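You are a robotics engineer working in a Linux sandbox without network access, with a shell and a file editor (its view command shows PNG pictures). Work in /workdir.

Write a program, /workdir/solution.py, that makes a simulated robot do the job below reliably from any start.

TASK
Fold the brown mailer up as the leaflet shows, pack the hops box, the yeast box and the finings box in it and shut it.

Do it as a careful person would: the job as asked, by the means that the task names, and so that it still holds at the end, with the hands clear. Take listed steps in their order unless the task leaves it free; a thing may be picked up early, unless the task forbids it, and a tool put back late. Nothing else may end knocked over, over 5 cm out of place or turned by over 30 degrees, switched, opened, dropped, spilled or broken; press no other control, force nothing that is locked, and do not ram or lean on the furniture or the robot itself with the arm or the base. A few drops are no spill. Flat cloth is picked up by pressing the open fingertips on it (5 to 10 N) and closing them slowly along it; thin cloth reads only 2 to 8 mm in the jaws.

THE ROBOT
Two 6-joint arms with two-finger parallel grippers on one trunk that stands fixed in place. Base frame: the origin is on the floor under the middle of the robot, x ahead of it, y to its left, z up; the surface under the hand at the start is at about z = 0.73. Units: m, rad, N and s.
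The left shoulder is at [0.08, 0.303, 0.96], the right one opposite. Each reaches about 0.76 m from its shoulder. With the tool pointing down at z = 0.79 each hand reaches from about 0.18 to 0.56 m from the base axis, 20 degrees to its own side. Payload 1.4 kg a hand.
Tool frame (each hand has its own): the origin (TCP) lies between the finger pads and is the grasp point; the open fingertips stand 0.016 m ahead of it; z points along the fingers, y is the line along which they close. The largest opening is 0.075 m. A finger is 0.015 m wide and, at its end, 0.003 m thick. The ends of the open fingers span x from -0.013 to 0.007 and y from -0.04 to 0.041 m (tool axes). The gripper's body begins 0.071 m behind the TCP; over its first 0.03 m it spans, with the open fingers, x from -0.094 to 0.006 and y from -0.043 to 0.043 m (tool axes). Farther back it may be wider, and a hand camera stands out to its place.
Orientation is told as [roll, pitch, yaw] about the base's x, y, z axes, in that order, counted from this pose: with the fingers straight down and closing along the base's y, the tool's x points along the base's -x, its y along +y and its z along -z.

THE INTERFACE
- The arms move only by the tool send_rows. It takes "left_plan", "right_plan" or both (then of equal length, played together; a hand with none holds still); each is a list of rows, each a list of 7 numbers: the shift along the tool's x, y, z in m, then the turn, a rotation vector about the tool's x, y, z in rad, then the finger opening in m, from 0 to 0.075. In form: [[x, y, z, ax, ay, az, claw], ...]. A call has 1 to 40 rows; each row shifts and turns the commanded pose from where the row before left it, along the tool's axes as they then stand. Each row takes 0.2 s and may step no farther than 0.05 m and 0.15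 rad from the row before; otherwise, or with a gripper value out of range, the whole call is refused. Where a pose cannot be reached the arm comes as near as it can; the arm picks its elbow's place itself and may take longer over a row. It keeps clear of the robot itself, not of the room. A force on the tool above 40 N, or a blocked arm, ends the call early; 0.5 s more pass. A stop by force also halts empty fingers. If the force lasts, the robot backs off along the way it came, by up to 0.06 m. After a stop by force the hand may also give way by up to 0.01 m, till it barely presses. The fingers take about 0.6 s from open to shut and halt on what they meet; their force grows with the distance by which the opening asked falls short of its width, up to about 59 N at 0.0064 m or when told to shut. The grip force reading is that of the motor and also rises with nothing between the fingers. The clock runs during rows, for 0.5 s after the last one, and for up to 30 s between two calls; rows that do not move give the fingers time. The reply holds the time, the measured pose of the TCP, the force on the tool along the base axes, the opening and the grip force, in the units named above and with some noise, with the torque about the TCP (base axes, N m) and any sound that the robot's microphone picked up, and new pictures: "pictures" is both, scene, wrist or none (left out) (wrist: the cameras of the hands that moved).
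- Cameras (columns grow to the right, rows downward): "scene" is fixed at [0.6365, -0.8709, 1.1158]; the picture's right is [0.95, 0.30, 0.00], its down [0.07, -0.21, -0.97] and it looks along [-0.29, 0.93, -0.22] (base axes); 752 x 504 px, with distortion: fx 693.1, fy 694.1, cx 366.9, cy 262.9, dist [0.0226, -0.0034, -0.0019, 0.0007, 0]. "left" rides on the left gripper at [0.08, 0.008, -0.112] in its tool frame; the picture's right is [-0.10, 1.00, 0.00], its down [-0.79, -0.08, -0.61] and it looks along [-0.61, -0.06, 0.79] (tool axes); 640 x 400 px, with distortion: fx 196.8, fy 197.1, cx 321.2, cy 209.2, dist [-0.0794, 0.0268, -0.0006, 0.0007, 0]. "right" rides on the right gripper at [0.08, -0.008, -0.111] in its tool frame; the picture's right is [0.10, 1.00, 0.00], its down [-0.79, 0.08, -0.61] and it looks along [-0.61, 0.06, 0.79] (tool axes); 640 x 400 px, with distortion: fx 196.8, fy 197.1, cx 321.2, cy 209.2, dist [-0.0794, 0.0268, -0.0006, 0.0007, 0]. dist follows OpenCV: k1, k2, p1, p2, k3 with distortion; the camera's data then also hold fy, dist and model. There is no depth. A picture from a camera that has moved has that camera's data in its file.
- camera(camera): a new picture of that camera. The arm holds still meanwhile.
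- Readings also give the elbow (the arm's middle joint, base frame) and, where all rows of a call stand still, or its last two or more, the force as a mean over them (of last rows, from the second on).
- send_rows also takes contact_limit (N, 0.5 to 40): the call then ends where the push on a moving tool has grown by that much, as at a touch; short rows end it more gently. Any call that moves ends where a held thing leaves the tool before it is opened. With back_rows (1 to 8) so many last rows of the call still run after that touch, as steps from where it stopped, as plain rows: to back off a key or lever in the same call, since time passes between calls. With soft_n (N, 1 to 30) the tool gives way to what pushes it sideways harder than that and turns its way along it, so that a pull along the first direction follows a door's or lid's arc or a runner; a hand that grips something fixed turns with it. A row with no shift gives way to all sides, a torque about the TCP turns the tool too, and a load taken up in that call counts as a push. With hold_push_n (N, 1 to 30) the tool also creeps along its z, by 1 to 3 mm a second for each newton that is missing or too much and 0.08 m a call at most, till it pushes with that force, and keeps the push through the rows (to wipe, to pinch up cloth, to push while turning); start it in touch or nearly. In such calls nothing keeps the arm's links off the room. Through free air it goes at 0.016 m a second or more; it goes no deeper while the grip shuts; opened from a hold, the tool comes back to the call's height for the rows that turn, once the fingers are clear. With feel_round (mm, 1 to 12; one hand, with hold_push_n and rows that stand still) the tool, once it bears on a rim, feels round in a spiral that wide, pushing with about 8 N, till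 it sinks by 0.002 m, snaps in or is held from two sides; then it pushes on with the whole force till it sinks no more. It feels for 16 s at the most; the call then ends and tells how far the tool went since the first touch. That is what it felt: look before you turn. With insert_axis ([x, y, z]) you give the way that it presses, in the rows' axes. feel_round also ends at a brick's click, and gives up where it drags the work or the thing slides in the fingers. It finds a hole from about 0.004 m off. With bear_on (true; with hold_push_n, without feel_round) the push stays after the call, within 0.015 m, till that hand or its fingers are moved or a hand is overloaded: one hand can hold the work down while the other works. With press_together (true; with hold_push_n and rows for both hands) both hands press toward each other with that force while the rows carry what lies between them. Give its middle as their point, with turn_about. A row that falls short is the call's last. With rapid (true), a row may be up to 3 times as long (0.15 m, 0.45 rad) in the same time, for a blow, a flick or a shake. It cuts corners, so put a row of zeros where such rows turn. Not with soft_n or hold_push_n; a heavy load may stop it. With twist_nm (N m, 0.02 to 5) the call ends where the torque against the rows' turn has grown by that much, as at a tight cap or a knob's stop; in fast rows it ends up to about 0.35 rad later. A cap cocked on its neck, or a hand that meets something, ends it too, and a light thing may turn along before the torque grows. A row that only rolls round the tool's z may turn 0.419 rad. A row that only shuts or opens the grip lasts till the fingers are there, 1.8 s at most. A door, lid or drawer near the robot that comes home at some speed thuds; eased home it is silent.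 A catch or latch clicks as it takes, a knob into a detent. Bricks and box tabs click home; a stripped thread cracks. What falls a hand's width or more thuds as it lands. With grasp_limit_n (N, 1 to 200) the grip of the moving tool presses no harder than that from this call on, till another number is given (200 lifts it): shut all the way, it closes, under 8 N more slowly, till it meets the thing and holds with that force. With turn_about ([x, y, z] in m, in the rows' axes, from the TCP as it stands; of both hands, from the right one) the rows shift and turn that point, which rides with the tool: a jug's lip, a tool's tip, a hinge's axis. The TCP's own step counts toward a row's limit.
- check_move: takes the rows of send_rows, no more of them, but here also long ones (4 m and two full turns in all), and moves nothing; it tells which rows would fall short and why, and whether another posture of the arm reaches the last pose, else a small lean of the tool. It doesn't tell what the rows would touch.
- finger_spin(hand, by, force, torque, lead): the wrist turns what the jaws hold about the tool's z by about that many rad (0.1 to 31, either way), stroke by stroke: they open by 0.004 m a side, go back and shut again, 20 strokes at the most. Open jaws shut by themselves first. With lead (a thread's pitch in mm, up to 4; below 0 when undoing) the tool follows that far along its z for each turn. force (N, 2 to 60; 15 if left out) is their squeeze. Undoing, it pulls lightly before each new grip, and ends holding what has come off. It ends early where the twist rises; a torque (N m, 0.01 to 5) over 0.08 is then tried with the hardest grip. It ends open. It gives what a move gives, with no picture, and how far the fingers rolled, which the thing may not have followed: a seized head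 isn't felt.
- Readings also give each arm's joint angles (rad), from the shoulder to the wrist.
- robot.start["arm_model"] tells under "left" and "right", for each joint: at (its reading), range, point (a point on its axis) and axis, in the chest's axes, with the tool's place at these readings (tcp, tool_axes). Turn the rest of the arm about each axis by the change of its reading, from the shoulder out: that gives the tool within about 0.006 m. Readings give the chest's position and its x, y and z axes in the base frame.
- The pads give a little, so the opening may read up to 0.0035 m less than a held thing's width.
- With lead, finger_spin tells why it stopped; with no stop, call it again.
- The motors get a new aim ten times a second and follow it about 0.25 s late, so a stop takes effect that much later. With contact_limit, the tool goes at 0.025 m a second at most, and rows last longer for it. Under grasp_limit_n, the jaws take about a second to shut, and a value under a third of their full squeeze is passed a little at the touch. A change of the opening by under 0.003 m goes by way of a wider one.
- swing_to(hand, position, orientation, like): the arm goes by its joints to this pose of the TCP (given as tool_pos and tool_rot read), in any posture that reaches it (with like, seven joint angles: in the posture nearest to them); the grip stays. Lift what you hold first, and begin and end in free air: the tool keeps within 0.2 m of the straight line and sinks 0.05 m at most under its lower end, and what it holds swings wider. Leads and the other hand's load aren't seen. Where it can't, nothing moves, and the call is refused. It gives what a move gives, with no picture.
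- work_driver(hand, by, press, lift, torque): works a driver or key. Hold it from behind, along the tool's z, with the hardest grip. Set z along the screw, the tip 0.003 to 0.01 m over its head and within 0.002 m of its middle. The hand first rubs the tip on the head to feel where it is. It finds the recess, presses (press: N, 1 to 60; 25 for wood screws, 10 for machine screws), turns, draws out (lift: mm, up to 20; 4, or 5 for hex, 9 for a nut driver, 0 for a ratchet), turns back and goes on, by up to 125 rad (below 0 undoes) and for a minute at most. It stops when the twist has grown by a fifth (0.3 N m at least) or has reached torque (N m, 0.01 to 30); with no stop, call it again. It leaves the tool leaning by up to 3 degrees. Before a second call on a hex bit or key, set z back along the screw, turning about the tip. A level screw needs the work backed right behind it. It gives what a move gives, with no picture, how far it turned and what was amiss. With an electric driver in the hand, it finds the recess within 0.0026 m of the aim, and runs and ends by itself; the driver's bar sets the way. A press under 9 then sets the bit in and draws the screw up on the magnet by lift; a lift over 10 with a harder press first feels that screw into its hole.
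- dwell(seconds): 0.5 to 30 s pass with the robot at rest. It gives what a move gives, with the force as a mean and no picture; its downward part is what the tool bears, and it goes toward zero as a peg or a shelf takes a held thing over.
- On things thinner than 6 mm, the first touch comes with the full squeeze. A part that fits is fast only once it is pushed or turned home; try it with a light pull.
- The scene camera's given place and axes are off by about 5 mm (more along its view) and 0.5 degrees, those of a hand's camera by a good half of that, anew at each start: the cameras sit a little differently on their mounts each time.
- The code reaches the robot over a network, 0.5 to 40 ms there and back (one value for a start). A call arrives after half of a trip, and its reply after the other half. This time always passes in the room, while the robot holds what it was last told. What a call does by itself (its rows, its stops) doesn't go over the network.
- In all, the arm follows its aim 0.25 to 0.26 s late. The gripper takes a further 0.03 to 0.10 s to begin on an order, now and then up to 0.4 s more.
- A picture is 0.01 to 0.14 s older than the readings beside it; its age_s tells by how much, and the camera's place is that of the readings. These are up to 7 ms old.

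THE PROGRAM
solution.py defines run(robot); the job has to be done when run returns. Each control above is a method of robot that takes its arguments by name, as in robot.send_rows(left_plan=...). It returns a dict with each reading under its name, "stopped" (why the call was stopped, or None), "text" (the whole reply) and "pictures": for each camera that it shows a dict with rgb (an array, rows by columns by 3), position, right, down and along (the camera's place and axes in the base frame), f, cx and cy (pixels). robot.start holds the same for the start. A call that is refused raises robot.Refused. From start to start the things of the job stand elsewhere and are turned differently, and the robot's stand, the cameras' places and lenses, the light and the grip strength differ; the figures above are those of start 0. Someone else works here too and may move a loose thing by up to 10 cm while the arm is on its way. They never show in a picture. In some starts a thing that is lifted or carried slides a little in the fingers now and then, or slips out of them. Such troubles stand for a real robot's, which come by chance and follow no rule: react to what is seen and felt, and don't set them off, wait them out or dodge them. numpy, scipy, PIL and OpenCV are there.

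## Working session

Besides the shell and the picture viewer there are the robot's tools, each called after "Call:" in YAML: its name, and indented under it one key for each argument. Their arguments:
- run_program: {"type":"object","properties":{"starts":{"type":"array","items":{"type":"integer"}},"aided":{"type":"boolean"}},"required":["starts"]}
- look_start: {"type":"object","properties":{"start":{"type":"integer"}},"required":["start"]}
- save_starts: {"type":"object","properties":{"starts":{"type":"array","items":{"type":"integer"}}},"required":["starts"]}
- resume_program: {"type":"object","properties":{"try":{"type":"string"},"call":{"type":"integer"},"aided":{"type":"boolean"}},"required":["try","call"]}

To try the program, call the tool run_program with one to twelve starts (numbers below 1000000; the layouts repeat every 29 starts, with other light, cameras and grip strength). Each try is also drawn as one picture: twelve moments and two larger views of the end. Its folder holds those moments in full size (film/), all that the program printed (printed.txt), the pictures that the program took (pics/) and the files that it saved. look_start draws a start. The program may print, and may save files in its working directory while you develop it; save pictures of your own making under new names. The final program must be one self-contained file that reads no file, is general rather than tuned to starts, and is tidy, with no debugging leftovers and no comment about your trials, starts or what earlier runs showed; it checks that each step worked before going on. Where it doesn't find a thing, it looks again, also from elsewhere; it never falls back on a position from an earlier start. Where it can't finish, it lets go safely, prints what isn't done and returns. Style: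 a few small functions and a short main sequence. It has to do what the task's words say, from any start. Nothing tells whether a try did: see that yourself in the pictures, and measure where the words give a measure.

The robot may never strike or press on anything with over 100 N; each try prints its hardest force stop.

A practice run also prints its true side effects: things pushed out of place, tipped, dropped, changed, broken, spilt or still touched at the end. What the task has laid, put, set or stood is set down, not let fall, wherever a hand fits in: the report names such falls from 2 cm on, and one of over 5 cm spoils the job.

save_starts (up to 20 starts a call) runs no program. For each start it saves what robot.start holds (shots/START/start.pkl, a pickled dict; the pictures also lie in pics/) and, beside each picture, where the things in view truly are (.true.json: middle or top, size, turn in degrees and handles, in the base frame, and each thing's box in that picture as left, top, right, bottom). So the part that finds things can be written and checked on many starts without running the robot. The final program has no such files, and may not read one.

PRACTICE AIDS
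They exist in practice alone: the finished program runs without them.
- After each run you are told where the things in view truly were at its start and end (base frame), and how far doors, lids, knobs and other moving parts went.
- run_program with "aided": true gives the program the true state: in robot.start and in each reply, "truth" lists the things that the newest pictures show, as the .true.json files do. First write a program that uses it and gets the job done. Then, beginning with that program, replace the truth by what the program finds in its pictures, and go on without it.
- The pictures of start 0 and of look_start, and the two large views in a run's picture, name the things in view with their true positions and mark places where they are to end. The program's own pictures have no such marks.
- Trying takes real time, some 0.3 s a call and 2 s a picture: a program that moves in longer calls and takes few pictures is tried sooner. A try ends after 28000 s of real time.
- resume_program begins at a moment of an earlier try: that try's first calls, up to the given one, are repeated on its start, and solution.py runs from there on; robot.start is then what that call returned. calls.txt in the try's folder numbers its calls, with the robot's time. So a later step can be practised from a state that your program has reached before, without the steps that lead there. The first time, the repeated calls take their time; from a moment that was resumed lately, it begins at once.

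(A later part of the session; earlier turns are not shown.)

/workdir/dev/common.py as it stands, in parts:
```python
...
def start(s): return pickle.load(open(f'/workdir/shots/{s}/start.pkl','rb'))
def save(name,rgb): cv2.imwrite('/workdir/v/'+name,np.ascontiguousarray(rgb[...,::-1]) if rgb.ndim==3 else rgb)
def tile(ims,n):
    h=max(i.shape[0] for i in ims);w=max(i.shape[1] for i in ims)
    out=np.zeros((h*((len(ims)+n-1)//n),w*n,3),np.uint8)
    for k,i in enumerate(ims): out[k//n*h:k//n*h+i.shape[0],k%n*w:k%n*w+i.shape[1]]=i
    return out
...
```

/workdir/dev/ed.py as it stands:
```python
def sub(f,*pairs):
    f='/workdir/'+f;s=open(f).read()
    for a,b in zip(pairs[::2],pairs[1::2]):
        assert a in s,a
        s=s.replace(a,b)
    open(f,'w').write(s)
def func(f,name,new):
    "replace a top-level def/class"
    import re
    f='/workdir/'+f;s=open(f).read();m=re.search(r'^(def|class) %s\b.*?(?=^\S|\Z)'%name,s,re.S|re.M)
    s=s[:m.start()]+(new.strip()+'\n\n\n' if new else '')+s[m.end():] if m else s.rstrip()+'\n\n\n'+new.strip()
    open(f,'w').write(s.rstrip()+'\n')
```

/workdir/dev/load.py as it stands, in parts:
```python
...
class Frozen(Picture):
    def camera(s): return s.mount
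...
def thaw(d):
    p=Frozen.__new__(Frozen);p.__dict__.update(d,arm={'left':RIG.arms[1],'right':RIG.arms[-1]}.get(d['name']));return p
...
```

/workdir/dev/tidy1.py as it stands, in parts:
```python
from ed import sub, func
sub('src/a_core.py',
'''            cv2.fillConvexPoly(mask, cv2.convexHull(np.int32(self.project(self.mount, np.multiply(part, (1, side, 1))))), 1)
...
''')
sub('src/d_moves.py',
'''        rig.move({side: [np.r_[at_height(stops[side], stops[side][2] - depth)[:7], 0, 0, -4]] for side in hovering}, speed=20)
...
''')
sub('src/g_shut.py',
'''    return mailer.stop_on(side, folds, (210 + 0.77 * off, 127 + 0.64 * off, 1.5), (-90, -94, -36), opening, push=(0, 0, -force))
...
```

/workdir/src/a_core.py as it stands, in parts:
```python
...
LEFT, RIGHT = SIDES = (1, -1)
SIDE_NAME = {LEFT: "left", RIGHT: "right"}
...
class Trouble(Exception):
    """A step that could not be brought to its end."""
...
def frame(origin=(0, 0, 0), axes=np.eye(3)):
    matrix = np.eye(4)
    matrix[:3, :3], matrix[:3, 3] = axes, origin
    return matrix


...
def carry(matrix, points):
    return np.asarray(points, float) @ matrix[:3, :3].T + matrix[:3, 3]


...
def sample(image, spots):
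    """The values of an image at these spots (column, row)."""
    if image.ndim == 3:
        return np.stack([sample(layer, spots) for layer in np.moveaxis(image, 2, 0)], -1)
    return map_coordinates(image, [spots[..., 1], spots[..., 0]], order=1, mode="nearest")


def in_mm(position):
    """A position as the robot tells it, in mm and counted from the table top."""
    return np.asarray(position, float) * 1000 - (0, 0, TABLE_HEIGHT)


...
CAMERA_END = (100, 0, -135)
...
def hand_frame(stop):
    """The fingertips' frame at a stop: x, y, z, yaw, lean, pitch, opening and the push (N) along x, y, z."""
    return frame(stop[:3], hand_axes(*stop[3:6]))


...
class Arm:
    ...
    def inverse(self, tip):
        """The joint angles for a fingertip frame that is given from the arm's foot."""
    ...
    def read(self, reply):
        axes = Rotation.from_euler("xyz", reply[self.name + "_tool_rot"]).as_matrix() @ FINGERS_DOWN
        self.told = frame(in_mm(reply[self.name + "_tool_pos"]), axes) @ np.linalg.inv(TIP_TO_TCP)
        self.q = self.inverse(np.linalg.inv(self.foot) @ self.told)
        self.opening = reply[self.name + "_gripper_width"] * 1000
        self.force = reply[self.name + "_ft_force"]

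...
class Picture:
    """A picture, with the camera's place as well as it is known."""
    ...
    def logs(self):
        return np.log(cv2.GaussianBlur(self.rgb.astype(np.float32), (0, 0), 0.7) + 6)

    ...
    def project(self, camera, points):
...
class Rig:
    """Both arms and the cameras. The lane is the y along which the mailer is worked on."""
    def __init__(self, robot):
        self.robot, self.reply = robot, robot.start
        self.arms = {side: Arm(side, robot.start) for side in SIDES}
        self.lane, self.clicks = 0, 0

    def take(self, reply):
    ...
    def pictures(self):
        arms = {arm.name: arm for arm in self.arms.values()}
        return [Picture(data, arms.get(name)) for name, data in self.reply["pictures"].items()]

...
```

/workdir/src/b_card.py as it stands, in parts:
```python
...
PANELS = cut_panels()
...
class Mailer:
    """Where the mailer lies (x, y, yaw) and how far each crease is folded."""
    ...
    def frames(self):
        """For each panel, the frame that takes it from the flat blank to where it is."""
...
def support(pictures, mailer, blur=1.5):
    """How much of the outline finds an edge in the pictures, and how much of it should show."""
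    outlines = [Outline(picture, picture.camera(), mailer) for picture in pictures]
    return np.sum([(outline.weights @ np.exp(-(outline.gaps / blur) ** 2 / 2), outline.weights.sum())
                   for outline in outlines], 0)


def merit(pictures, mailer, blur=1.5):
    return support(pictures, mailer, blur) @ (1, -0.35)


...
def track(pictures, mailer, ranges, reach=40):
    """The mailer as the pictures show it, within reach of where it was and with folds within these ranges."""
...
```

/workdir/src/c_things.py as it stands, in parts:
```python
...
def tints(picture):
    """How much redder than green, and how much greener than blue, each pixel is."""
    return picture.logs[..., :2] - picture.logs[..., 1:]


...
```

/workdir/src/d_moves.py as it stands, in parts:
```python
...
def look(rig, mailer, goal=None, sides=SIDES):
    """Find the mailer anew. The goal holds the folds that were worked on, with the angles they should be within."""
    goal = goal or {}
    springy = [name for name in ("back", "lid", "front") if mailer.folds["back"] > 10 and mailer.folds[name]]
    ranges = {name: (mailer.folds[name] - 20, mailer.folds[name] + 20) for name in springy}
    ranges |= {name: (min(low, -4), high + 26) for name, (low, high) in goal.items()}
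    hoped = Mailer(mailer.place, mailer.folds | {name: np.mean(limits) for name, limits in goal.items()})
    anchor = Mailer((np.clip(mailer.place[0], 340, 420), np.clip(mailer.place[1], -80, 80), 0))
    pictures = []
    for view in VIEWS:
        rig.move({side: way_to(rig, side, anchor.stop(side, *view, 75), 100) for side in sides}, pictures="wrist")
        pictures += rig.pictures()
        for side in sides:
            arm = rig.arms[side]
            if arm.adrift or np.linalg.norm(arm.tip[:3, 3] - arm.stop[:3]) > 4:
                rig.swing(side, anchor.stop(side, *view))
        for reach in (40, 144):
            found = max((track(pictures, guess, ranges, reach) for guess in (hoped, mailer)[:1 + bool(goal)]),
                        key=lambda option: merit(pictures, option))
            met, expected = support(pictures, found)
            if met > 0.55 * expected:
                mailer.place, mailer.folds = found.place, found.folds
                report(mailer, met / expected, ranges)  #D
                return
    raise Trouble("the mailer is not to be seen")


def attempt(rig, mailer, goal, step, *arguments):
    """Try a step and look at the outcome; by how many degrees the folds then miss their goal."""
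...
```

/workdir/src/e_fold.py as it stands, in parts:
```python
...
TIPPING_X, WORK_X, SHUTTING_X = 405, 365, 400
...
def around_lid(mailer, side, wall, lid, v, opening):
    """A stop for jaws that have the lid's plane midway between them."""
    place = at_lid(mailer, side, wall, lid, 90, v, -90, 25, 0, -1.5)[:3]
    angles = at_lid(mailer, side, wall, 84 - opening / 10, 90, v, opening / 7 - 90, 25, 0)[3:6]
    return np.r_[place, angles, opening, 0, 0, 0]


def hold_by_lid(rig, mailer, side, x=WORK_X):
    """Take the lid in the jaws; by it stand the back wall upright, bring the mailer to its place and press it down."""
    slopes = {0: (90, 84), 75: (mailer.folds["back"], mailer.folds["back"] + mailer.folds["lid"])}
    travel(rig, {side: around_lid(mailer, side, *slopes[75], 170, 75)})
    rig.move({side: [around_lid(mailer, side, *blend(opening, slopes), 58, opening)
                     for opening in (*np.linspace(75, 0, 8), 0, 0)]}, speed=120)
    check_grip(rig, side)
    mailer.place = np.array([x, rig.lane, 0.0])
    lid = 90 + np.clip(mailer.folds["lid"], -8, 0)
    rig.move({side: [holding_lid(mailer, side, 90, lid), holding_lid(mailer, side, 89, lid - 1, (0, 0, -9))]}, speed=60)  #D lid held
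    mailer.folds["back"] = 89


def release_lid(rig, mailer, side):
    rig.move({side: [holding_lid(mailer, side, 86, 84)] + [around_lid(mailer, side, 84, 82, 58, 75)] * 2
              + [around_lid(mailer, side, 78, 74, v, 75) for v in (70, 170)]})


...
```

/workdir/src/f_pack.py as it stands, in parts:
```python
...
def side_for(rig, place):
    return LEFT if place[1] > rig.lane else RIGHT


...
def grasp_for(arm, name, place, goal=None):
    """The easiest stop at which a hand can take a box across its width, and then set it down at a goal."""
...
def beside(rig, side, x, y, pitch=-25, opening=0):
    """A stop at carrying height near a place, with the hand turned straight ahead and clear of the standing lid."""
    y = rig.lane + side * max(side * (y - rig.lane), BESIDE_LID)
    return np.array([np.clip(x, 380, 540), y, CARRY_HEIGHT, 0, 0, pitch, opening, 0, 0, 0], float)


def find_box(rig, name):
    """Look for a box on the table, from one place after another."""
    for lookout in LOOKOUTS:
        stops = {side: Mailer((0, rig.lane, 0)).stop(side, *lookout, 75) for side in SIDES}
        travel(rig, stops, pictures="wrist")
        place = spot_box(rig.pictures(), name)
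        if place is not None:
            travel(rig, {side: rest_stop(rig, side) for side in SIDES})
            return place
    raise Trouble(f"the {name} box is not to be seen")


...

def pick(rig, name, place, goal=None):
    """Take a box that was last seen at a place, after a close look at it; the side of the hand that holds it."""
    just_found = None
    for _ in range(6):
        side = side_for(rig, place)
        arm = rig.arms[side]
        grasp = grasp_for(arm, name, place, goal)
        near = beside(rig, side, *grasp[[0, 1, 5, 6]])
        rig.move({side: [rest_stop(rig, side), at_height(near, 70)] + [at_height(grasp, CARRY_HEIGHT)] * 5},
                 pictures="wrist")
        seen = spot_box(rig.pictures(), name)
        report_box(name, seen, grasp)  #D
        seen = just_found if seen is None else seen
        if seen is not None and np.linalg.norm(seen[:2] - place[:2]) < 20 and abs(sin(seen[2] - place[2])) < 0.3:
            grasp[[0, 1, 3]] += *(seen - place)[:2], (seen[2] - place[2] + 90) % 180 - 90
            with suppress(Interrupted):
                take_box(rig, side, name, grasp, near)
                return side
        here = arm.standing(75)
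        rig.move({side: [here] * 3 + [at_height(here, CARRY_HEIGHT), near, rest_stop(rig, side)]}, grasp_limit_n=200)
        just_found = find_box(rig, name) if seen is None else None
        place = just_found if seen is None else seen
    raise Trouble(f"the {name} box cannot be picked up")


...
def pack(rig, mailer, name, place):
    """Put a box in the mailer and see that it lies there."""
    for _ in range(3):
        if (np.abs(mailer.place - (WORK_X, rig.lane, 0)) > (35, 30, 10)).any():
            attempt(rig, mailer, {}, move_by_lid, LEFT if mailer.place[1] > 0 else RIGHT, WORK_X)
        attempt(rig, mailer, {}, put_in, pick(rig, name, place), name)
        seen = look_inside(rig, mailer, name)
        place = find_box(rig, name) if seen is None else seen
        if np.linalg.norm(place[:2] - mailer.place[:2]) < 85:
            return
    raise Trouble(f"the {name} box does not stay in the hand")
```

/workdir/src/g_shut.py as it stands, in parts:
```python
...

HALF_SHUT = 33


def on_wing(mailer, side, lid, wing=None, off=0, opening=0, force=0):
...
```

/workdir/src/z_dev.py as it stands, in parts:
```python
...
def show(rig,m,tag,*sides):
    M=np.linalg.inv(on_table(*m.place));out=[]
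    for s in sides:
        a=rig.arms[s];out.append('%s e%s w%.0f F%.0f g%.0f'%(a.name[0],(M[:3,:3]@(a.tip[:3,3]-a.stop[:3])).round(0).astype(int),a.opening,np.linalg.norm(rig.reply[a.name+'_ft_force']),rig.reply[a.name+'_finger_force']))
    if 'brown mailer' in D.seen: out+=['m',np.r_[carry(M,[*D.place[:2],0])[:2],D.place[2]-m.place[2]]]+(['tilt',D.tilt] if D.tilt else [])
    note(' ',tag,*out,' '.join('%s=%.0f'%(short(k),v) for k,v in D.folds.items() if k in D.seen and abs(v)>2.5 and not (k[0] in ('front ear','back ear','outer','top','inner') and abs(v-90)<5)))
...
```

View /workdir/v/a.png

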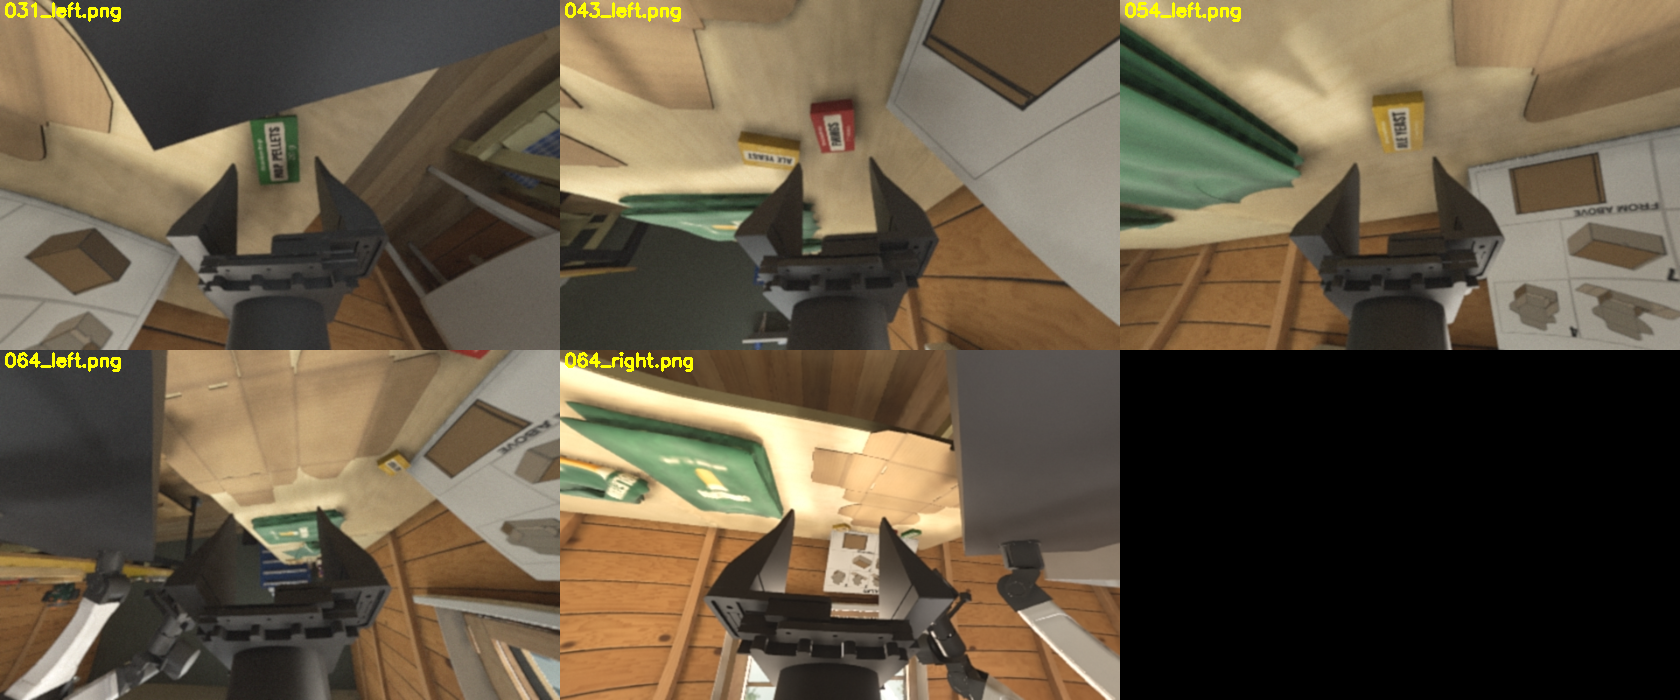

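View /workdir/runs/099_start58000/film.png

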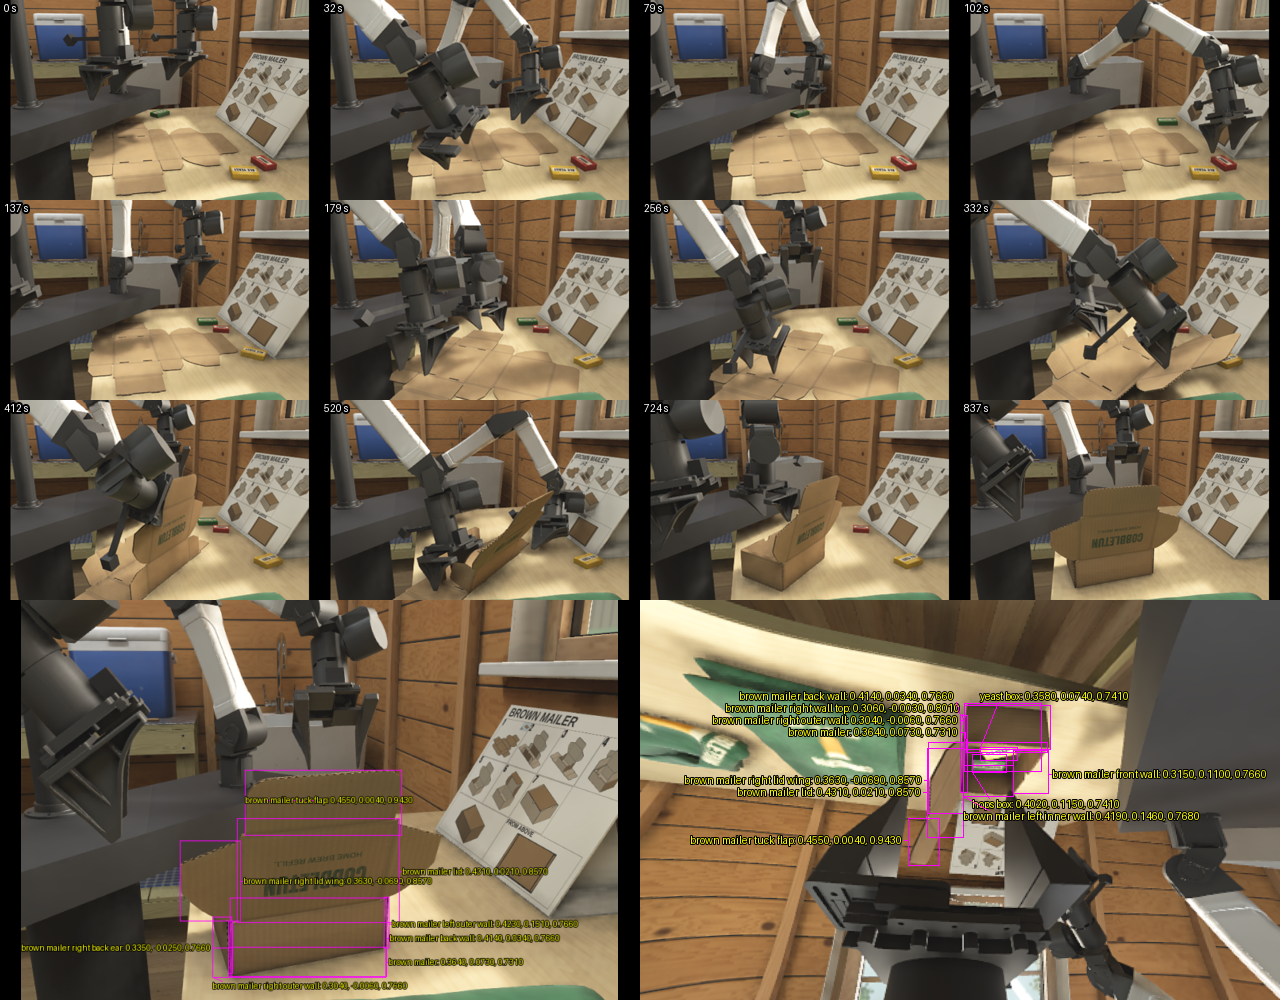

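```bash
cd /workdir/dev && cat load.py; cat > rt.py <<'E'
"""helpers to re-track pictures of a clean run"""
exec(open('/workdir/dev/load.py').read())
import json,glob
def load_rig(start):
    class R: start=pickle.load(open('/workdir/shots/0/start.pkl','rb'))
    rig=Rig(R);mounts={p.arm.side:p.mount for p in rig.pictures() if p.arm}
    tr=pickle.load(open('/workdir/cache/cal2_%d.pkl'%start,'rb'))[0]
    for s in SIDES: rig.arms[s].trim=tr[s]
    return rig,mounts
def load_pics(rig,mounts,run,n):
    out=[]
    for s in SIDES:
        f=glob.glob('/workdir/runs/%s*/pics/%03d_%s.json'%(run,n,SIDE_NAME[s]))
        if not f: continue
        j=json.load(open(f[0]));j['rgb']=cv2.imread(f[0][:-4]+'png')[...,::-1].copy();a=rig.arms[s]
        cam=frame(in_mm(j['position']),np.array([j['right'],j['down'],j['along']]).T)
        a.told=cam@np.linalg.inv(mounts[s]);a.q=a.inverse(np.linalg.inv(a.foot)@a.told);out.append(Picture(j,a))
    return out
E
cat > /tmp/t.py <<'E'
exec(open('/workdir/dev/rt.py').read())
rig,M=load_rig(58000)
fo=dict.fromkeys(PANELS,90.)|{'base':0,'lid':-10,'tuck':0,('wing',1):0,('wing',-1):0,'back':85,'front':87}
m=Mailer((360,78,0),fo)
for n in (263,278,289,301):
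    P=load_pics(rig,M,'099_start58000',n)
    R={k:(m.folds[k]-20,m.folds[k]+20) for k in ('back','lid','front')}
    for reach in (40,144):
        f=track(P,m,R,reach);s=support(P,f);print(n,reach,f.place,{k:round(f.folds[k]) for k in R},s,round(s[0]/s[1],2))
        if s[0]>.55*s[1]: m=f;break
P=load_pics(rig,M,'099_start58000',311)
goal=dict.fromkeys(["lid", "tuck", ("wing", LEFT), ("wing", RIGHT)], (84, 96))
R={k:(m.folds[k]-20,m.folds[k]+20) for k in ('back','lid','front')}|{k:(-4,122) for k in goal}
for g in (Mailer(m.place,m.folds|dict.fromkeys(goal,90)),m):
    for reach in (40,144):
        f=track(P,g,R,reach);s=support(P,f);print(reach,f.place,{k:round(f.folds[k]) for k in R},s,round(s[0]/s[1],2),round(merit(P,f)))
E
python /tmp/t.py
```

```text
import glob,pickle,time,sys,os
os.environ.setdefault('OMP_NUM_THREADS','1');os.environ.setdefault('OPENBLAS_NUM_THREADS','1')
for _f in sorted(glob.glob('/workdir/src/[a-y]_*.py')): exec(compile(open(_f).read(),_f,'exec'))
np.set_printoptions(precision=2,suppress=True,linewidth=220)
from common import truth,start,save,tile
def true_place(T):
    m=T['brown mailer']; return np.array([m['centre'][0]*1000,m['centre'][1]*1000,(m['yaw']+90+180)%360-180])
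class FA: pass
class D: pass
class RIG: arms={1:FA(),-1:FA()}
class Frozen(Picture):
    def camera(s): return s.mount
    @property
    def hand_mask(s): return MASKS[s.name]
class _R: start=start(0)
MASKS={p.arm.name:p.hand_mask for p in Rig(_R).pictures() if p.arm}
def thaw(d):
    p=Frozen.__new__(Frozen);p.__dict__.update(d,arm={'left':RIG.arms[1],'right':RIG.arms[-1]}.get(d['name']));return p
def surveyed(s):
    tr,pl,P=pickle.load(open('/workdir/cache/cal2_%d.pkl'%s,'rb'));return Mailer(pl),[thaw(p) for p in P]
def runlog(r): return pickle.load(open(sorted(glob.glob('/workdir/runs/%s'%r))[-1]+'/log.pkl','rb'))Traceback (most recent call last):
  File "/tmp/t.py", line 1, in <module>
    exec(open('/workdir/dev/rt.py').read())
    ~~~~^^^^^^^^^^^^^^^^^^^^^^^^^^^^^^^^^^^
  File "<string>", line 2, in <module>
  File "<string>", line 5, in <module>
ModuleNotFoundError: No module named 'common'
```

```bash
cd /workdir/dev && cp /tmp/t.py t58.py && python t58.py
```

```text
263 40 [354.7129  79.4563   0.1385] {'back': 85, 'lid': -10, 'front': 85} [299.4617 430.1007] 0.7
278 40 [342.6322  94.4272 -14.3618] {'back': 87, 'lid': -10, 'front': 87} [120.4032 401.3695] 0.3
278 144 [371.3834  75.6366 -38.2207] {'back': 89, 'lid': -19, 'front': 89} [236.3109 402.908 ] 0.59
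289 40 [371.5088  76.3672 -38.0996] {'back': 89, 'lid': -19, 'front': 88} [250.542 417.587] 0.6
301 40 [368.4831  71.8996 -37.3406] {'back': 89, 'lid': -19, 'front': 89} [254.782  416.8207] 0.61
40 [368.2497  73.181  -36.9178] {'back': 90, 'lid': 118, 'front': 88, 'tuck': 88, ('wing', 1): 84, ('wing', -1): 96} [266.6969 365.5384] 0.73 139
144 [368.2492  73.1821 -36.9076] {'back': 90, 'lid': 118, 'front': 88, 'tuck': 88, ('wing', 1): 84, ('wing', -1): 95} [267.148  366.5759] 0.73 139
40 [368.591   72.8963 -37.1158] {'back': 89, 'lid': -20, 'front': 88, 'tuck': 3, ('wing', 1): 11, ('wing', -1): 1} [258.3469 421.365 ] 0.61 111
144 [368.59    72.8953 -37.1174] {'back': 89, 'lid': -20, 'front': 88, 'tuck': 3, ('wing', 1): 11, ('wing', -1): 1} [258.3211 421.3596] 0.61 111
```

```bash
cd /workdir/dev && cat > lidset.py <<'E'
exec(open('/workdir/dev/load.py').read())
out=[]
for r in sorted(glob.glob('/workdir/runs/*/log.pkl')):
    if int(r.split('/')[3][:3])<44: continue
    try: L=pickle.load(open(r,'rb'))
    except Exception as e: continue
    es=[e for e in L if 'm' in e and len([p for p in e['pictures'] if p['name']!='scene'])==2 and e['folds'].get(('outer',-1),0)>85 and e['folds'].get(('outer',1),0)>85]
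    keep=[e for e in es if e['folds']['lid']>2]+[e for e in es if e['folds']['lid']<=2][-1:]
    for e in keep: out.append(dict(run=r.split('/')[3],n=e['n'],m=e['m'],folds=e['folds'],seen=e['seen'],pictures=[p for p in e['pictures'] if p['name']!='scene']))
pickle.dump(out,open('/workdir/cache/lidset.pkl','wb'))
print(len(out),sorted(round(e['folds']['lid']) for e in out))
E
python lidset.py
cat > lid2.py <<'E'
exec(open('/workdir/dev/load.py').read())
S=pickle.load(open('/workdir/cache/lidset.pkl','rb'))
FACE=np.stack(np.meshgrid(np.arange(140,242,2.),np.arange(-80,81,2.),0),-1)[:,:,0]
ims=[]
for e in sorted(S,key=lambda e:-e['folds']['lid'])[::3]:
    P=[thaw(p) for p in e['pictures']];m=Mailer(e['m'][0],e['m'][1]|{'lid':90,'back':90})
    pts=carry(m.frames()['lid'],FACE)
    im=np.hstack([sample(p.rgb.astype(np.float32),p.project(p.camera(),pts)) for p in P]);im=cv2.resize(np.uint8(np.clip(im*150/im[...,0].mean(),0,255)),None,fx=1.6,fy=1.6)
    cv2.putText(im,'%d'%e['folds']['lid'],(2,12),0,.45,(255,255,0),1);ims.append(im)
save('a.png',tile(ims,8))
E
python lid2.py
```

```text
62 [-14, -14, -13, -12, -12, -12, -12, -12, -12, -12, -12, -12, -11, -11, -11, -11, -11, -10, -10, -10, -10, -9, -9, -9, -9, -8, -8, -8, -8, -7, -7, -3, -1, -1, 2, 3, 90, 90, 91, 91, 91, 91, 91, 91, 91, 91, 91, 91, 91, 91, 91, 91, 91, 91, 91, 91, 91, 91, 91, 91, 91, 92]
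```

View /workdir/v/a.png

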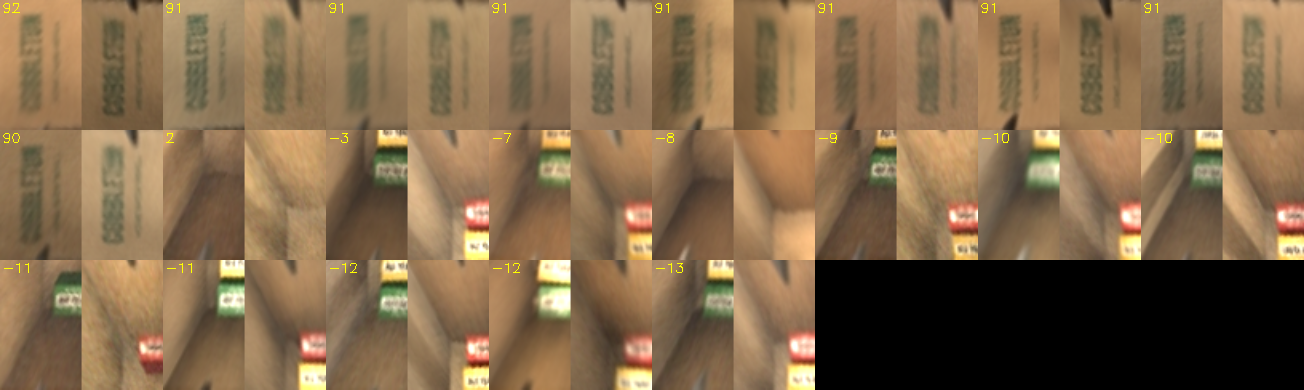

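```bash
cd /workdir/dev && cat > lid3.py <<'E'
exec(open('/workdir/dev/load.py').read())
S=pickle.load(open('/workdir/cache/lidset.pkl','rb'))
FACE=np.stack(np.meshgrid(np.arange(150,230,2.),np.arange(-72,73,2.),0),-1)[:,:,0]
def likeness(pictures, mailer, lid):
    points=carry(Mailer(mailer.place,mailer.folds|{'back':90,'lid':lid}).frames()['lid'],FACE)
    px=[p.project(p.camera(),points) for p in pictures]
    ok=~np.any([sample(p.hand_mask,x)>0 for p,x in zip(pictures,px)],0)
    v=[sample(p.logs[...,0]-W*p.logs[...,1],x) for p,x in zip(pictures,px)]
    v=[(cv2.blur(a,(3,3))-a.mean(1,keepdims=True))[ok] for a in v]
    return np.corrcoef(*v)[0,1] if ok.sum()>200 else 0
W=1
A=np.arange(70,101,1)
for e in sorted(S,key=lambda e:-e['folds']['lid']):
    P=[thaw(p) for p in e['pictures']];m=Mailer(*e['m'])
    c=np.array([likeness(P,m,a) for a in A])
    if e['folds']['lid']>50: print(e['run'],'true %.1f'%(e['folds']['lid']+e['folds']['back']-90),'track %.0f tuck %.0f'%(m.folds['lid'],m.folds['tuck']),'best',A[c.argmax()],'%.2f'%c.max(),c[::4])
    else: print('%.2f'%c.max(),end=' ')
E
python lid3.py
```

```text
087_start32 true 93.1 track 94 tuck 83 best 92 0.94 [0.5579 0.5516 0.5544 0.5837 0.7603 0.9042 0.9272 0.8304]
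087_start32 true 92.5 track 88 tuck 85 best 92 0.93 [0.5729 0.5766 0.5972 0.6178 0.7757 0.9072 0.9072 0.7944]
073_start9 true 92.2 track 113 tuck 63 best 91 0.88 [0.677  0.6591 0.6198 0.6333 0.7657 0.8707 0.8292 0.6993]
075_start18 true 92.4 track 100 tuck 81 best 93 0.86 [0.5347 0.4445 0.4095 0.4788 0.6324 0.809  0.8571 0.7944]
073_start11 true 92.2 track 88 tuck 85 best 91 0.97 [0.5487 0.4564 0.488  0.5794 0.7792 0.9584 0.9313 0.7967]
073_start8 true 92.2 track 104 tuck 73 best 92 0.97 [0.497  0.4903 0.4869 0.5896 0.788  0.9503 0.9272 0.7905]
074_start10 true 92.2 track 117 tuck 57 best 92 0.95 [0.578  0.6714 0.6689 0.6498 0.8028 0.9313 0.9331 0.8241]
074_start14 true 92.2 track 116 tuck 71 best 92 0.97 [0.6181 0.6104 0.615  0.6547 0.7942 0.9485 0.9426 0.8276]
075_start15 true 92.2 track 87 tuck 85 best 91 0.97 [0.597  0.5847 0.5962 0.6988 0.8652 0.9678 0.9136 0.7978]
075_start16 true 92.2 track 118 tuck 56 best 92 0.96 [0.5438 0.6081 0.5796 0.612  0.7959 0.9427 0.9337 0.8179]
075_start18 true 92.2 track 98 tuck 82 best 92 0.86 [0.491  0.3898 0.3977 0.4966 0.6665 0.8348 0.8409 0.7664]
076_start29 true 92.2 track 94 tuck 83 best 92 0.97 [0.3166 0.4602 0.529  0.6039 0.7986 0.9564 0.9376 0.7965]
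076_start49 true 92.2 track 118 tuck 69 best 91 0.89 [0.5558 0.5598 0.5858 0.6213 0.7538 0.8824 0.8548 0.7201]
076_start53 true 92.2 track 109 tuck 69 best 91 0.95 [0.6669 0.7013 0.6679 0.6711 0.7992 0.9389 0.9153 0.7717]
087_start32 true 92.2 track 88 tuck 85 best 92 0.93 [0.5581 0.5883 0.5721 0.612  0.7713 0.9045 0.9053 0.7906]
087_start42 true 92.2 track 108 tuck 69 best 90 0.96 [0.6287 0.6587 0.639  0.7066 0.8562 0.956  0.8909 0.7663]
087_start54 true 92.2 track 120 tuck 66 best 92 0.97 [0.5886 0.6099 0.6413 0.6729 0.8163 0.951  0.9441 0.8285]
087_start55 true 92.2 track 94 tuck 83 best 92 0.96 [0.513  0.5186 0.5089 0.5613 0.7606 0.9361 0.9389 0.8315]
087_start57 true 92.2 track 91 tuck 85 best 91 0.97 [0.7436 0.7029 0.6348 0.6754 0.8109 0.9621 0.9327 0.7987]
092_start215 true 92.2 track 94 tuck 84 best 92 0.97 [0.6596 0.6773 0.6361 0.6692 0.8077 0.944  0.9452 0.846 ]
100_start58000 true 92.2 track 111 tuck 76 best 91 0.95 [0.5435 0.606  0.622  0.6455 0.7866 0.937  0.9069 0.7626]
072_start4 true 92.1 track 117 tuck 69 best 92 0.93 [0.4856 0.4721 0.4321 0.4887 0.704  0.8968 0.9139 0.8255]
086_start51 true 92.0 track 100 tuck 83 best 91 0.94 [0.6545 0.659  0.7006 0.7358 0.8409 0.9365 0.8747 0.7335]
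073_start7 true 91.8 track 96 tuck 83 best 92 0.90 [0.4355 0.3539 0.376  0.5029 0.6958 0.8801 0.8714 0.7858]
075_start12 true 91.3 track 88 tuck 86 best 91 0.97 [0.5068 0.5239 0.5128 0.6169 0.8167 0.9602 0.9171 0.8034]
072_start6 true 91.0 track 115 tuck 72 best 91 0.96 [0.5442 0.548  0.5502 0.6468 0.8296 0.96   0.9062 0.7737]
0.31 0.21 0.54 0.38 0.42 0.22 0.31 0.27 0.23 0.46 0.38 0.29 0.10 0.12 0.24 0.41 0.32 0.33 0.18 0.29 0.11 0.22 0.28 0.15 0.34 0.22 0.33 0.34 0.31 0.30 0.27 0.27 0.33 0.31 0.33 0.28 
```

```bash
cd /workdir && sed -n 141,200p dev/sim.py | cut -c1-330; cat dev/ed.py; grep -n "move_by_lid\|hold_by_lid\|barred" src/*.py
```

```text
    def shots(s,calls,views=((30,30),),per=1,cols=4,name='a.png'):
        ims=[]
        for c in calls:
            fr=[q for n,q in s.film if n==c] or [s.film[-1][1]]
            for j in np.linspace(0,len(fr)-1,per+1)[1:].astype(int):
                for v in views: im=s.draw(fr[j],*v);cv2.putText(im,str(c),(4,16),0,.6,(0,0,0),1);ims.append(im)
        save(name,tile(ims,cols))
exec(compile(open('/workdir/src/z_dev.py').read(),'/workdir/src/z_dev.py','exec'))
LOCAL=True
def begin(robot):
    rig=Rig(robot);D.n=-1
    for a in rig.arms.values(): a.trim=a.trim*0;a.restart(75)
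    rig.take(robot.start);rig.lane=OPT.get('lane',0);D.m=Mailer(D.place);return rig,D.m
def look(rig,m,goal=None,sides=SIDES):
    a=Mailer((np.clip(m.place[0],340,420),np.clip(m.place[1],-80,80),0));rig.move({s:way_to(rig,s,a.stop(s,*VIEWS[0],75),100) for s in sides})
    m.place=D.place+RNG.normal(size=3)*OPT.get('see',0)*(1,1,.3);m.folds={k:v+RNG.normal()*OPT.get('see',0) for k,v in D.folds.items()};report(m,1,['back','lid','front',*[k for k in goal or {} if k not in('back','lid','front')]])
RNG=np.random.default_rng(1)
def spot_box(P,name,floor=0): return gauged(D.things[name+' box'])
BOXES={n:(*BOX_SIZE[n],BOX_SLOT[n]) for n in BOX_SLOT}
if __name__=='__main__':
    for a in sys.argv[2:]:
        if '=' in a: k,v=a.split('=');OPT[k]=eval(v)
    nums=[float(a) for a in sys.argv[2:] if '=' not in a];START=OPT['start']
    exec(compile(open('/workdir/dev/%s.py'%sys.argv[1]).read(),sys.argv[1],'exec'))
    robot=Fake(nums or (385,0,0));t0=time.time()
    try: trial(robot)
    except Exception: traceback.print_exc(limit=-2)
    print('sim %.0f s in %.0f s'%(robot.d.time,time.time()-t0))
    pickle.dump(robot.film,open('/workdir/cache/film.pkl','wb'))
def sub(f,*pairs):
    f='/workdir/'+f;s=open(f).read()
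    for a,b in zip(pairs[::2],pairs[1::2]):
        assert a in s,a
        s=s.replace(a,b)
    open(f,'w').write(s)
def func(f,name,new):
    "replace a top-level def/class"
    import re
    f='/workdir/'+f;s=open(f).read();m=re.search(r'^(def|class) %s\b.*?(?=^\S|\Z)'%name,s,re.S|re.M)
    s=s[:m.start()]+(new.strip()+'\n\n\n' if new else '')+s[m.end():] if m else s.rstrip()+'\n\n\n'+new.strip()
    open(f,'w').write(s.rstrip()+'\n')
src/e_fold.py:116:    move_by_lid(rig, mailer, -side, TIPPING_X)
src/e_fold.py:150:    hold_by_lid(rig, mailer, -side)
src/e_fold.py:287:    hold_by_lid(rig, mailer, -side)
src/e_fold.py:323:def hold_by_lid(rig, mailer, side, x=WORK_X):
src/e_fold.py:341:def move_by_lid(rig, mailer, side, x):
src/e_fold.py:342:    hold_by_lid(rig, mailer, side, x)
src/f_pack.py:129:def barred(rig, name, place):
src/f_pack.py:144:            if not barred(rig, name, boxes[name]) and not (cells_under_box(name, boxes[name]) & busy).any():
src/f_pack.py:205:            attempt(rig, mailer, {}, move_by_lid, LEFT if mailer.place[1] > 0 else RIGHT, WORK_X)
```

```bash
cd /workdir/dev && cat > /tmp/e1.py <<'E'
from ed import *
sub('src/e_fold.py','def hold_by_lid(rig, mailer, side, x=WORK_X):','def hold_by_lid(rig, mailer, side, place=None):',
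 'mailer.place = np.array([x, rig.lane, 0.0])','mailer.place = np.array(place or (WORK_X, rig.lane, 0), float)',
 'move_by_lid(rig, mailer, -side, TIPPING_X)','move_by_lid(rig, mailer, -side, (TIPPING_X, rig.lane, 0))')
func('src/e_fold.py','move_by_lid','''
def move_by_lid(rig, mailer, side, place):
    hold_by_lid(rig, mailer, side, place)
    release_lid(rig, mailer, side)


def set_straight(rig, mailer, y):
    """Bring the open mailer to its place at this y, unless it is there, with the hand that reaches its lid best."""
    def room(side):
        return min(rig.arms[side].room(around_lid(at, side, 90, 82, v, 75))
                   for at in (mailer, Mailer(place)) for v in (58, 170))

    place = (WORK_X, y, 0)
    for _ in range(2):
        if (np.abs(mailer.place - place) > (35, 25, 10)).any():
            attempt(rig, mailer, {}, move_by_lid, max(SIDES, key=room), place)
''')
func('src/f_pack.py','barred','''
def barred(rig, name, place):
    """Whether the standing lid would be in the way of the hand that takes a box at a place, or the grasp awkward."""
    grasp = grasp_for(rig.arms[side_for(rig, place)], name, place)
    return lid_overlap(rig, grasp) > 0 or abs(grasp[5] + 30) > 10
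''')
sub('src/f_pack.py','def find_box(rig, name):','''def lid_overlap(rig, grasp):
    """How far the standing lid, in its lane, reaches into the way of the hand and its camera to a grasp."""
    side = side_for(rig, grasp)
    way = np.linspace(beside(rig, side, *grasp[[0, 1, 5]]), grasp, 9)
    passing = [y for x, y, _ in (carry(hand_frame(stop), CAMERA_END) for stop in way) if x < WORK_X + 150]
    return max(0, 175 - side * (grasp[1] - rig.lane), *(190 - side * (y - rig.lane) for y in passing))


def find_box(rig, name):''',
'''def pick(rig, name, place, goal=None):
    """Take a box that was last seen at a place, after a close look at it; the side of the hand that holds it."""
''','''def pick(rig, name, place, goal=None, mailer=None):
    """Take a box that was last seen at a place, after a close look at it; the side of the hand that holds it.

    A standing mailer is first moved out of the hand's way."""
''',
'''        near = beside(rig, side, *grasp[[0, 1, 5, 6]])
''','''        near = beside(rig, side, *grasp[[0, 1, 5, 6]])
        if mailer:
            set_straight(rig, mailer, np.clip(rig.lane - side * min(1.3 * lid_overlap(rig, grasp), 110), -110, 110))
''',
'''        if (np.abs(mailer.place - (WORK_X, rig.lane, 0)) > (35, 30, 10)).any():
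            attempt(rig, mailer, {}, move_by_lid, LEFT if mailer.place[1] > 0 else RIGHT, WORK_X)
        attempt(rig, mailer, {}, put_in, pick(rig, name, place), name)
''','''        side = pick(rig, name, place, mailer=mailer)
        if abs(mailer.place[1] - rig.lane) > 25:
            look(rig, mailer, sides=[-side])
        attempt(rig, mailer, {}, put_in, side, name)
''')
E
python /tmp/e1.py 2>&1 || (cp /tmp/e1.py e1.py && python e1.py)
cat > t_room.py <<'E'
exec(open('/workdir/dev/load.py').read())
rig=Rig(_R)
for y in (-110,-60,0,60,110):
    print(y,[ '%d:%s'%(psi,'/'.join('%.2f'%min(rig.arms[s].room(around_lid(Mailer((365,y,psi)),s,90,82,v,75)) for v in (58,170)) for s in SIDES)) for psi in (-50,-35,-20,-10,0,10,20,35,50)])
E
python t_room.py
```

```text
Traceback (most recent call last):
  File "/tmp/e1.py", line 1, in <module>
    from ed import *
ModuleNotFoundError: No module named 'ed'
-110 ['-50:-0.43/-0.16', '-35:-0.22/0.11', '-20:0.00/0.43', '-10:0.45/0.39', '0:0.52/0.09', '10:0.64/-0.24', '20:0.57/-0.54', '35:0.09/-0.64', '50:-0.16/-0.71']
-60 ['-50:-0.51/-0.16', '-35:-0.33/0.09', '-20:-0.03/0.44', '-10:0.43/0.43', '0:0.46/0.36', '10:0.54/-0.01', '20:0.56/-0.44', '35:0.09/-0.57', '50:-0.16/-0.66']
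0 ['-50:-0.59/-0.16', '-35:-0.46/0.09', '-20:-0.23/0.53', '-10:0.29/0.46', '0:0.43/0.43', '10:0.46/0.29', '20:0.53/-0.23', '35:0.09/-0.46', '50:-0.16/-0.59']
60 ['-50:-0.66/-0.16', '-35:-0.57/0.09', '-20:-0.44/0.56', '-10:-0.01/0.54', '0:0.36/0.46', '10:0.43/0.43', '20:0.44/-0.03', '35:0.09/-0.33', '50:-0.16/-0.51']
110 ['-50:-0.71/-0.16', '-35:-0.64/0.09', '-20:-0.54/0.57', '-10:-0.24/0.64', '0:0.09/0.52', '10:0.39/0.45', '20:0.43/0.00', '35:0.11/-0.22', '50:-0.16/-0.43']
```

```bash
cd /workdir/dev && cat > e2.py <<'E'
from ed import *
sub('src/a_core.py','        self.lane, self.clicks = 0, 0\n','        self.lane, self.clicks, self.last_look = 0, 0, []\n')
sub('src/d_moves.py','''        pictures += rig.pictures()
''','''        rig.last_look = rig.pictures()
        pictures += rig.last_look
''')
sub('src/g_shut.py','HALF_SHUT = 33\n','''HALF_SHUT = 33
PRINTED_PATCH = np.stack(np.meshgrid(np.arange(150, 230, 2.0), np.arange(-72, 73, 2.0), 0), -1)[:, :, 0]
''')
func('src/g_shut.py','shut','''
def lid_by_print(pictures, mailer):
    """The lid's angle at which its print looks alike from both hands; None if the print does not show."""
    def likeness(lid):
        points = carry(Mailer(mailer.place, mailer.folds | {"back": 90, "lid": lid}).frames()["lid"], PRINTED_PATCH)
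        spots = [picture.project(picture.camera(), points) for picture in pictures]
        shown = sum(sample(picture.hand_mask, pixels) for picture, pixels in zip(pictures, spots)) == 0
        views = [sample(redness, pixels) for redness, pixels in zip(rednesses, spots)]
        first, second = ((cv2.blur(view, (3, 3)) - view.mean(1, keepdims=True))[shown] for view in views)
        return first @ second / (np.linalg.norm(first) * np.linalg.norm(second) + 1e-9)

    rednesses = [tints(picture)[..., 0] for picture in pictures]
    lid = max(range(50, 98), key=likeness)
    note("print", lid, round(likeness(lid), 2))  #D
    return lid if likeness(lid) > 0.7 else None


def shut(rig, mailer):
    """Shut the lid till it is seen to lie flat, with its tuck flap turned in."""
    wings = [("wing", side) for side in SIDES]
    for _ in range(3):
        if max(mailer.folds[name] for name in ["lid", *wings]) < 45:
            set_straight(rig, mailer, rig.lane)
        attempt(rig, mailer, dict.fromkeys(["lid", "tuck", *wings], (84, 96)), shut_lid, LEFT)
        tucked = mailer.folds["lid"] + mailer.folds["tuck"] > 150
        mailer.folds["lid"] = lid_by_print(rig.last_look, mailer) or HALF_SHUT
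        if mailer.folds["lid"] > 86 and tucked:
            return
        if mailer.folds["lid"] == HALF_SHUT:
            look(rig, mailer, {"lid": (-30, 20)} | dict.fromkeys(["tuck", *wings], (0, 70)))
    raise Trouble("the lid does not stay shut")
''')
E
python e2.py; cat >> t58.py <<'E'
def note(*a): print(*a)
print('print',lid_by_print(P,track(P,Mailer(m.place,m.folds|dict.fromkeys(goal,90)),R,40)))
m=track(P,Mailer(m.place,m.folds|dict.fromkeys(goal,90)),R,40);m.folds['lid']=33
goal={"lid": (-30, 20)} | dict.fromkeys(["tuck", ('wing',1),('wing',-1)], (0, 70))
R={k:(m.folds[k]-20,m.folds[k]+20) for k in ('back','lid','front')}|{k:(min(a,-4),b+26) for k,(a,b) in goal.items()}
for g in (Mailer(m.place,m.folds|{k:np.mean(v) for k,v in goal.items()}),m):
    f=track(P,g,R,40);s=support(P,f);print(f.place,{k:round(f.folds[k]) for k in R},s,round(s[0]/s[1],2),round(merit(P,f)))
S=pickle.load(open('/workdir/cache/lidset.pkl','rb'))
def note(*a): out.append(a[1:])
out=[];t=time.time()
for e in sorted(S,key=lambda e:-e['folds']['lid']): lid_by_print([thaw(p) for p in e['pictures']],Mailer(*e['m']))
print(' '.join('%d:%.2f'%o for o in out),(time.time()-t)/len(S))
E
python t58.py | tail -5
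```

```text
print 97 0.37
print None
[368.8454  72.9735 -37.6471] {'back': 75, 'lid': -4, 'front': 88, 'tuck': 69, ('wing', 1): 37, ('wing', -1): 49} [237.7059 418.0158] 0.57 91
[368.7205  72.8974 -37.2421] {'back': 90, 'lid': -18, 'front': 88, 'tuck': 99, ('wing', 1): 9, ('wing', -1): -1} [243.5288 389.8843] 0.62 107
92:0.94 92:0.93 91:0.88 93:0.86 91:0.97 92:0.97 92:0.95 92:0.97 91:0.97 92:0.96 92:0.86 92:0.97 91:0.89 91:0.95 92:0.93 90:0.96 92:0.97 92:0.96 91:0.97 92:0.97 91:0.95 92:0.93 91:0.94 92:0.90 91:0.97 91:0.96 80:0.30 53:0.33 78:0.53 78:0.41 77:0.43 77:0.22 54:0.39 52:0.58 79:0.23 76:0.45 79:0.38 79:0.30 52:0.33 51:0.49 52:0.53 53:0.45 55:0.42 69:0.35 79:0.18 78:0.26 71:0.15 51:0.52 76:0.34 68:0.17 78:0.34 50:0.44 52:0.45 51:0.33 51:0.36 52:0.38 77:0.24 50:0.58 76:0.37 78:0.33 77:0.32 78:0.33 0.056176004871245355
```

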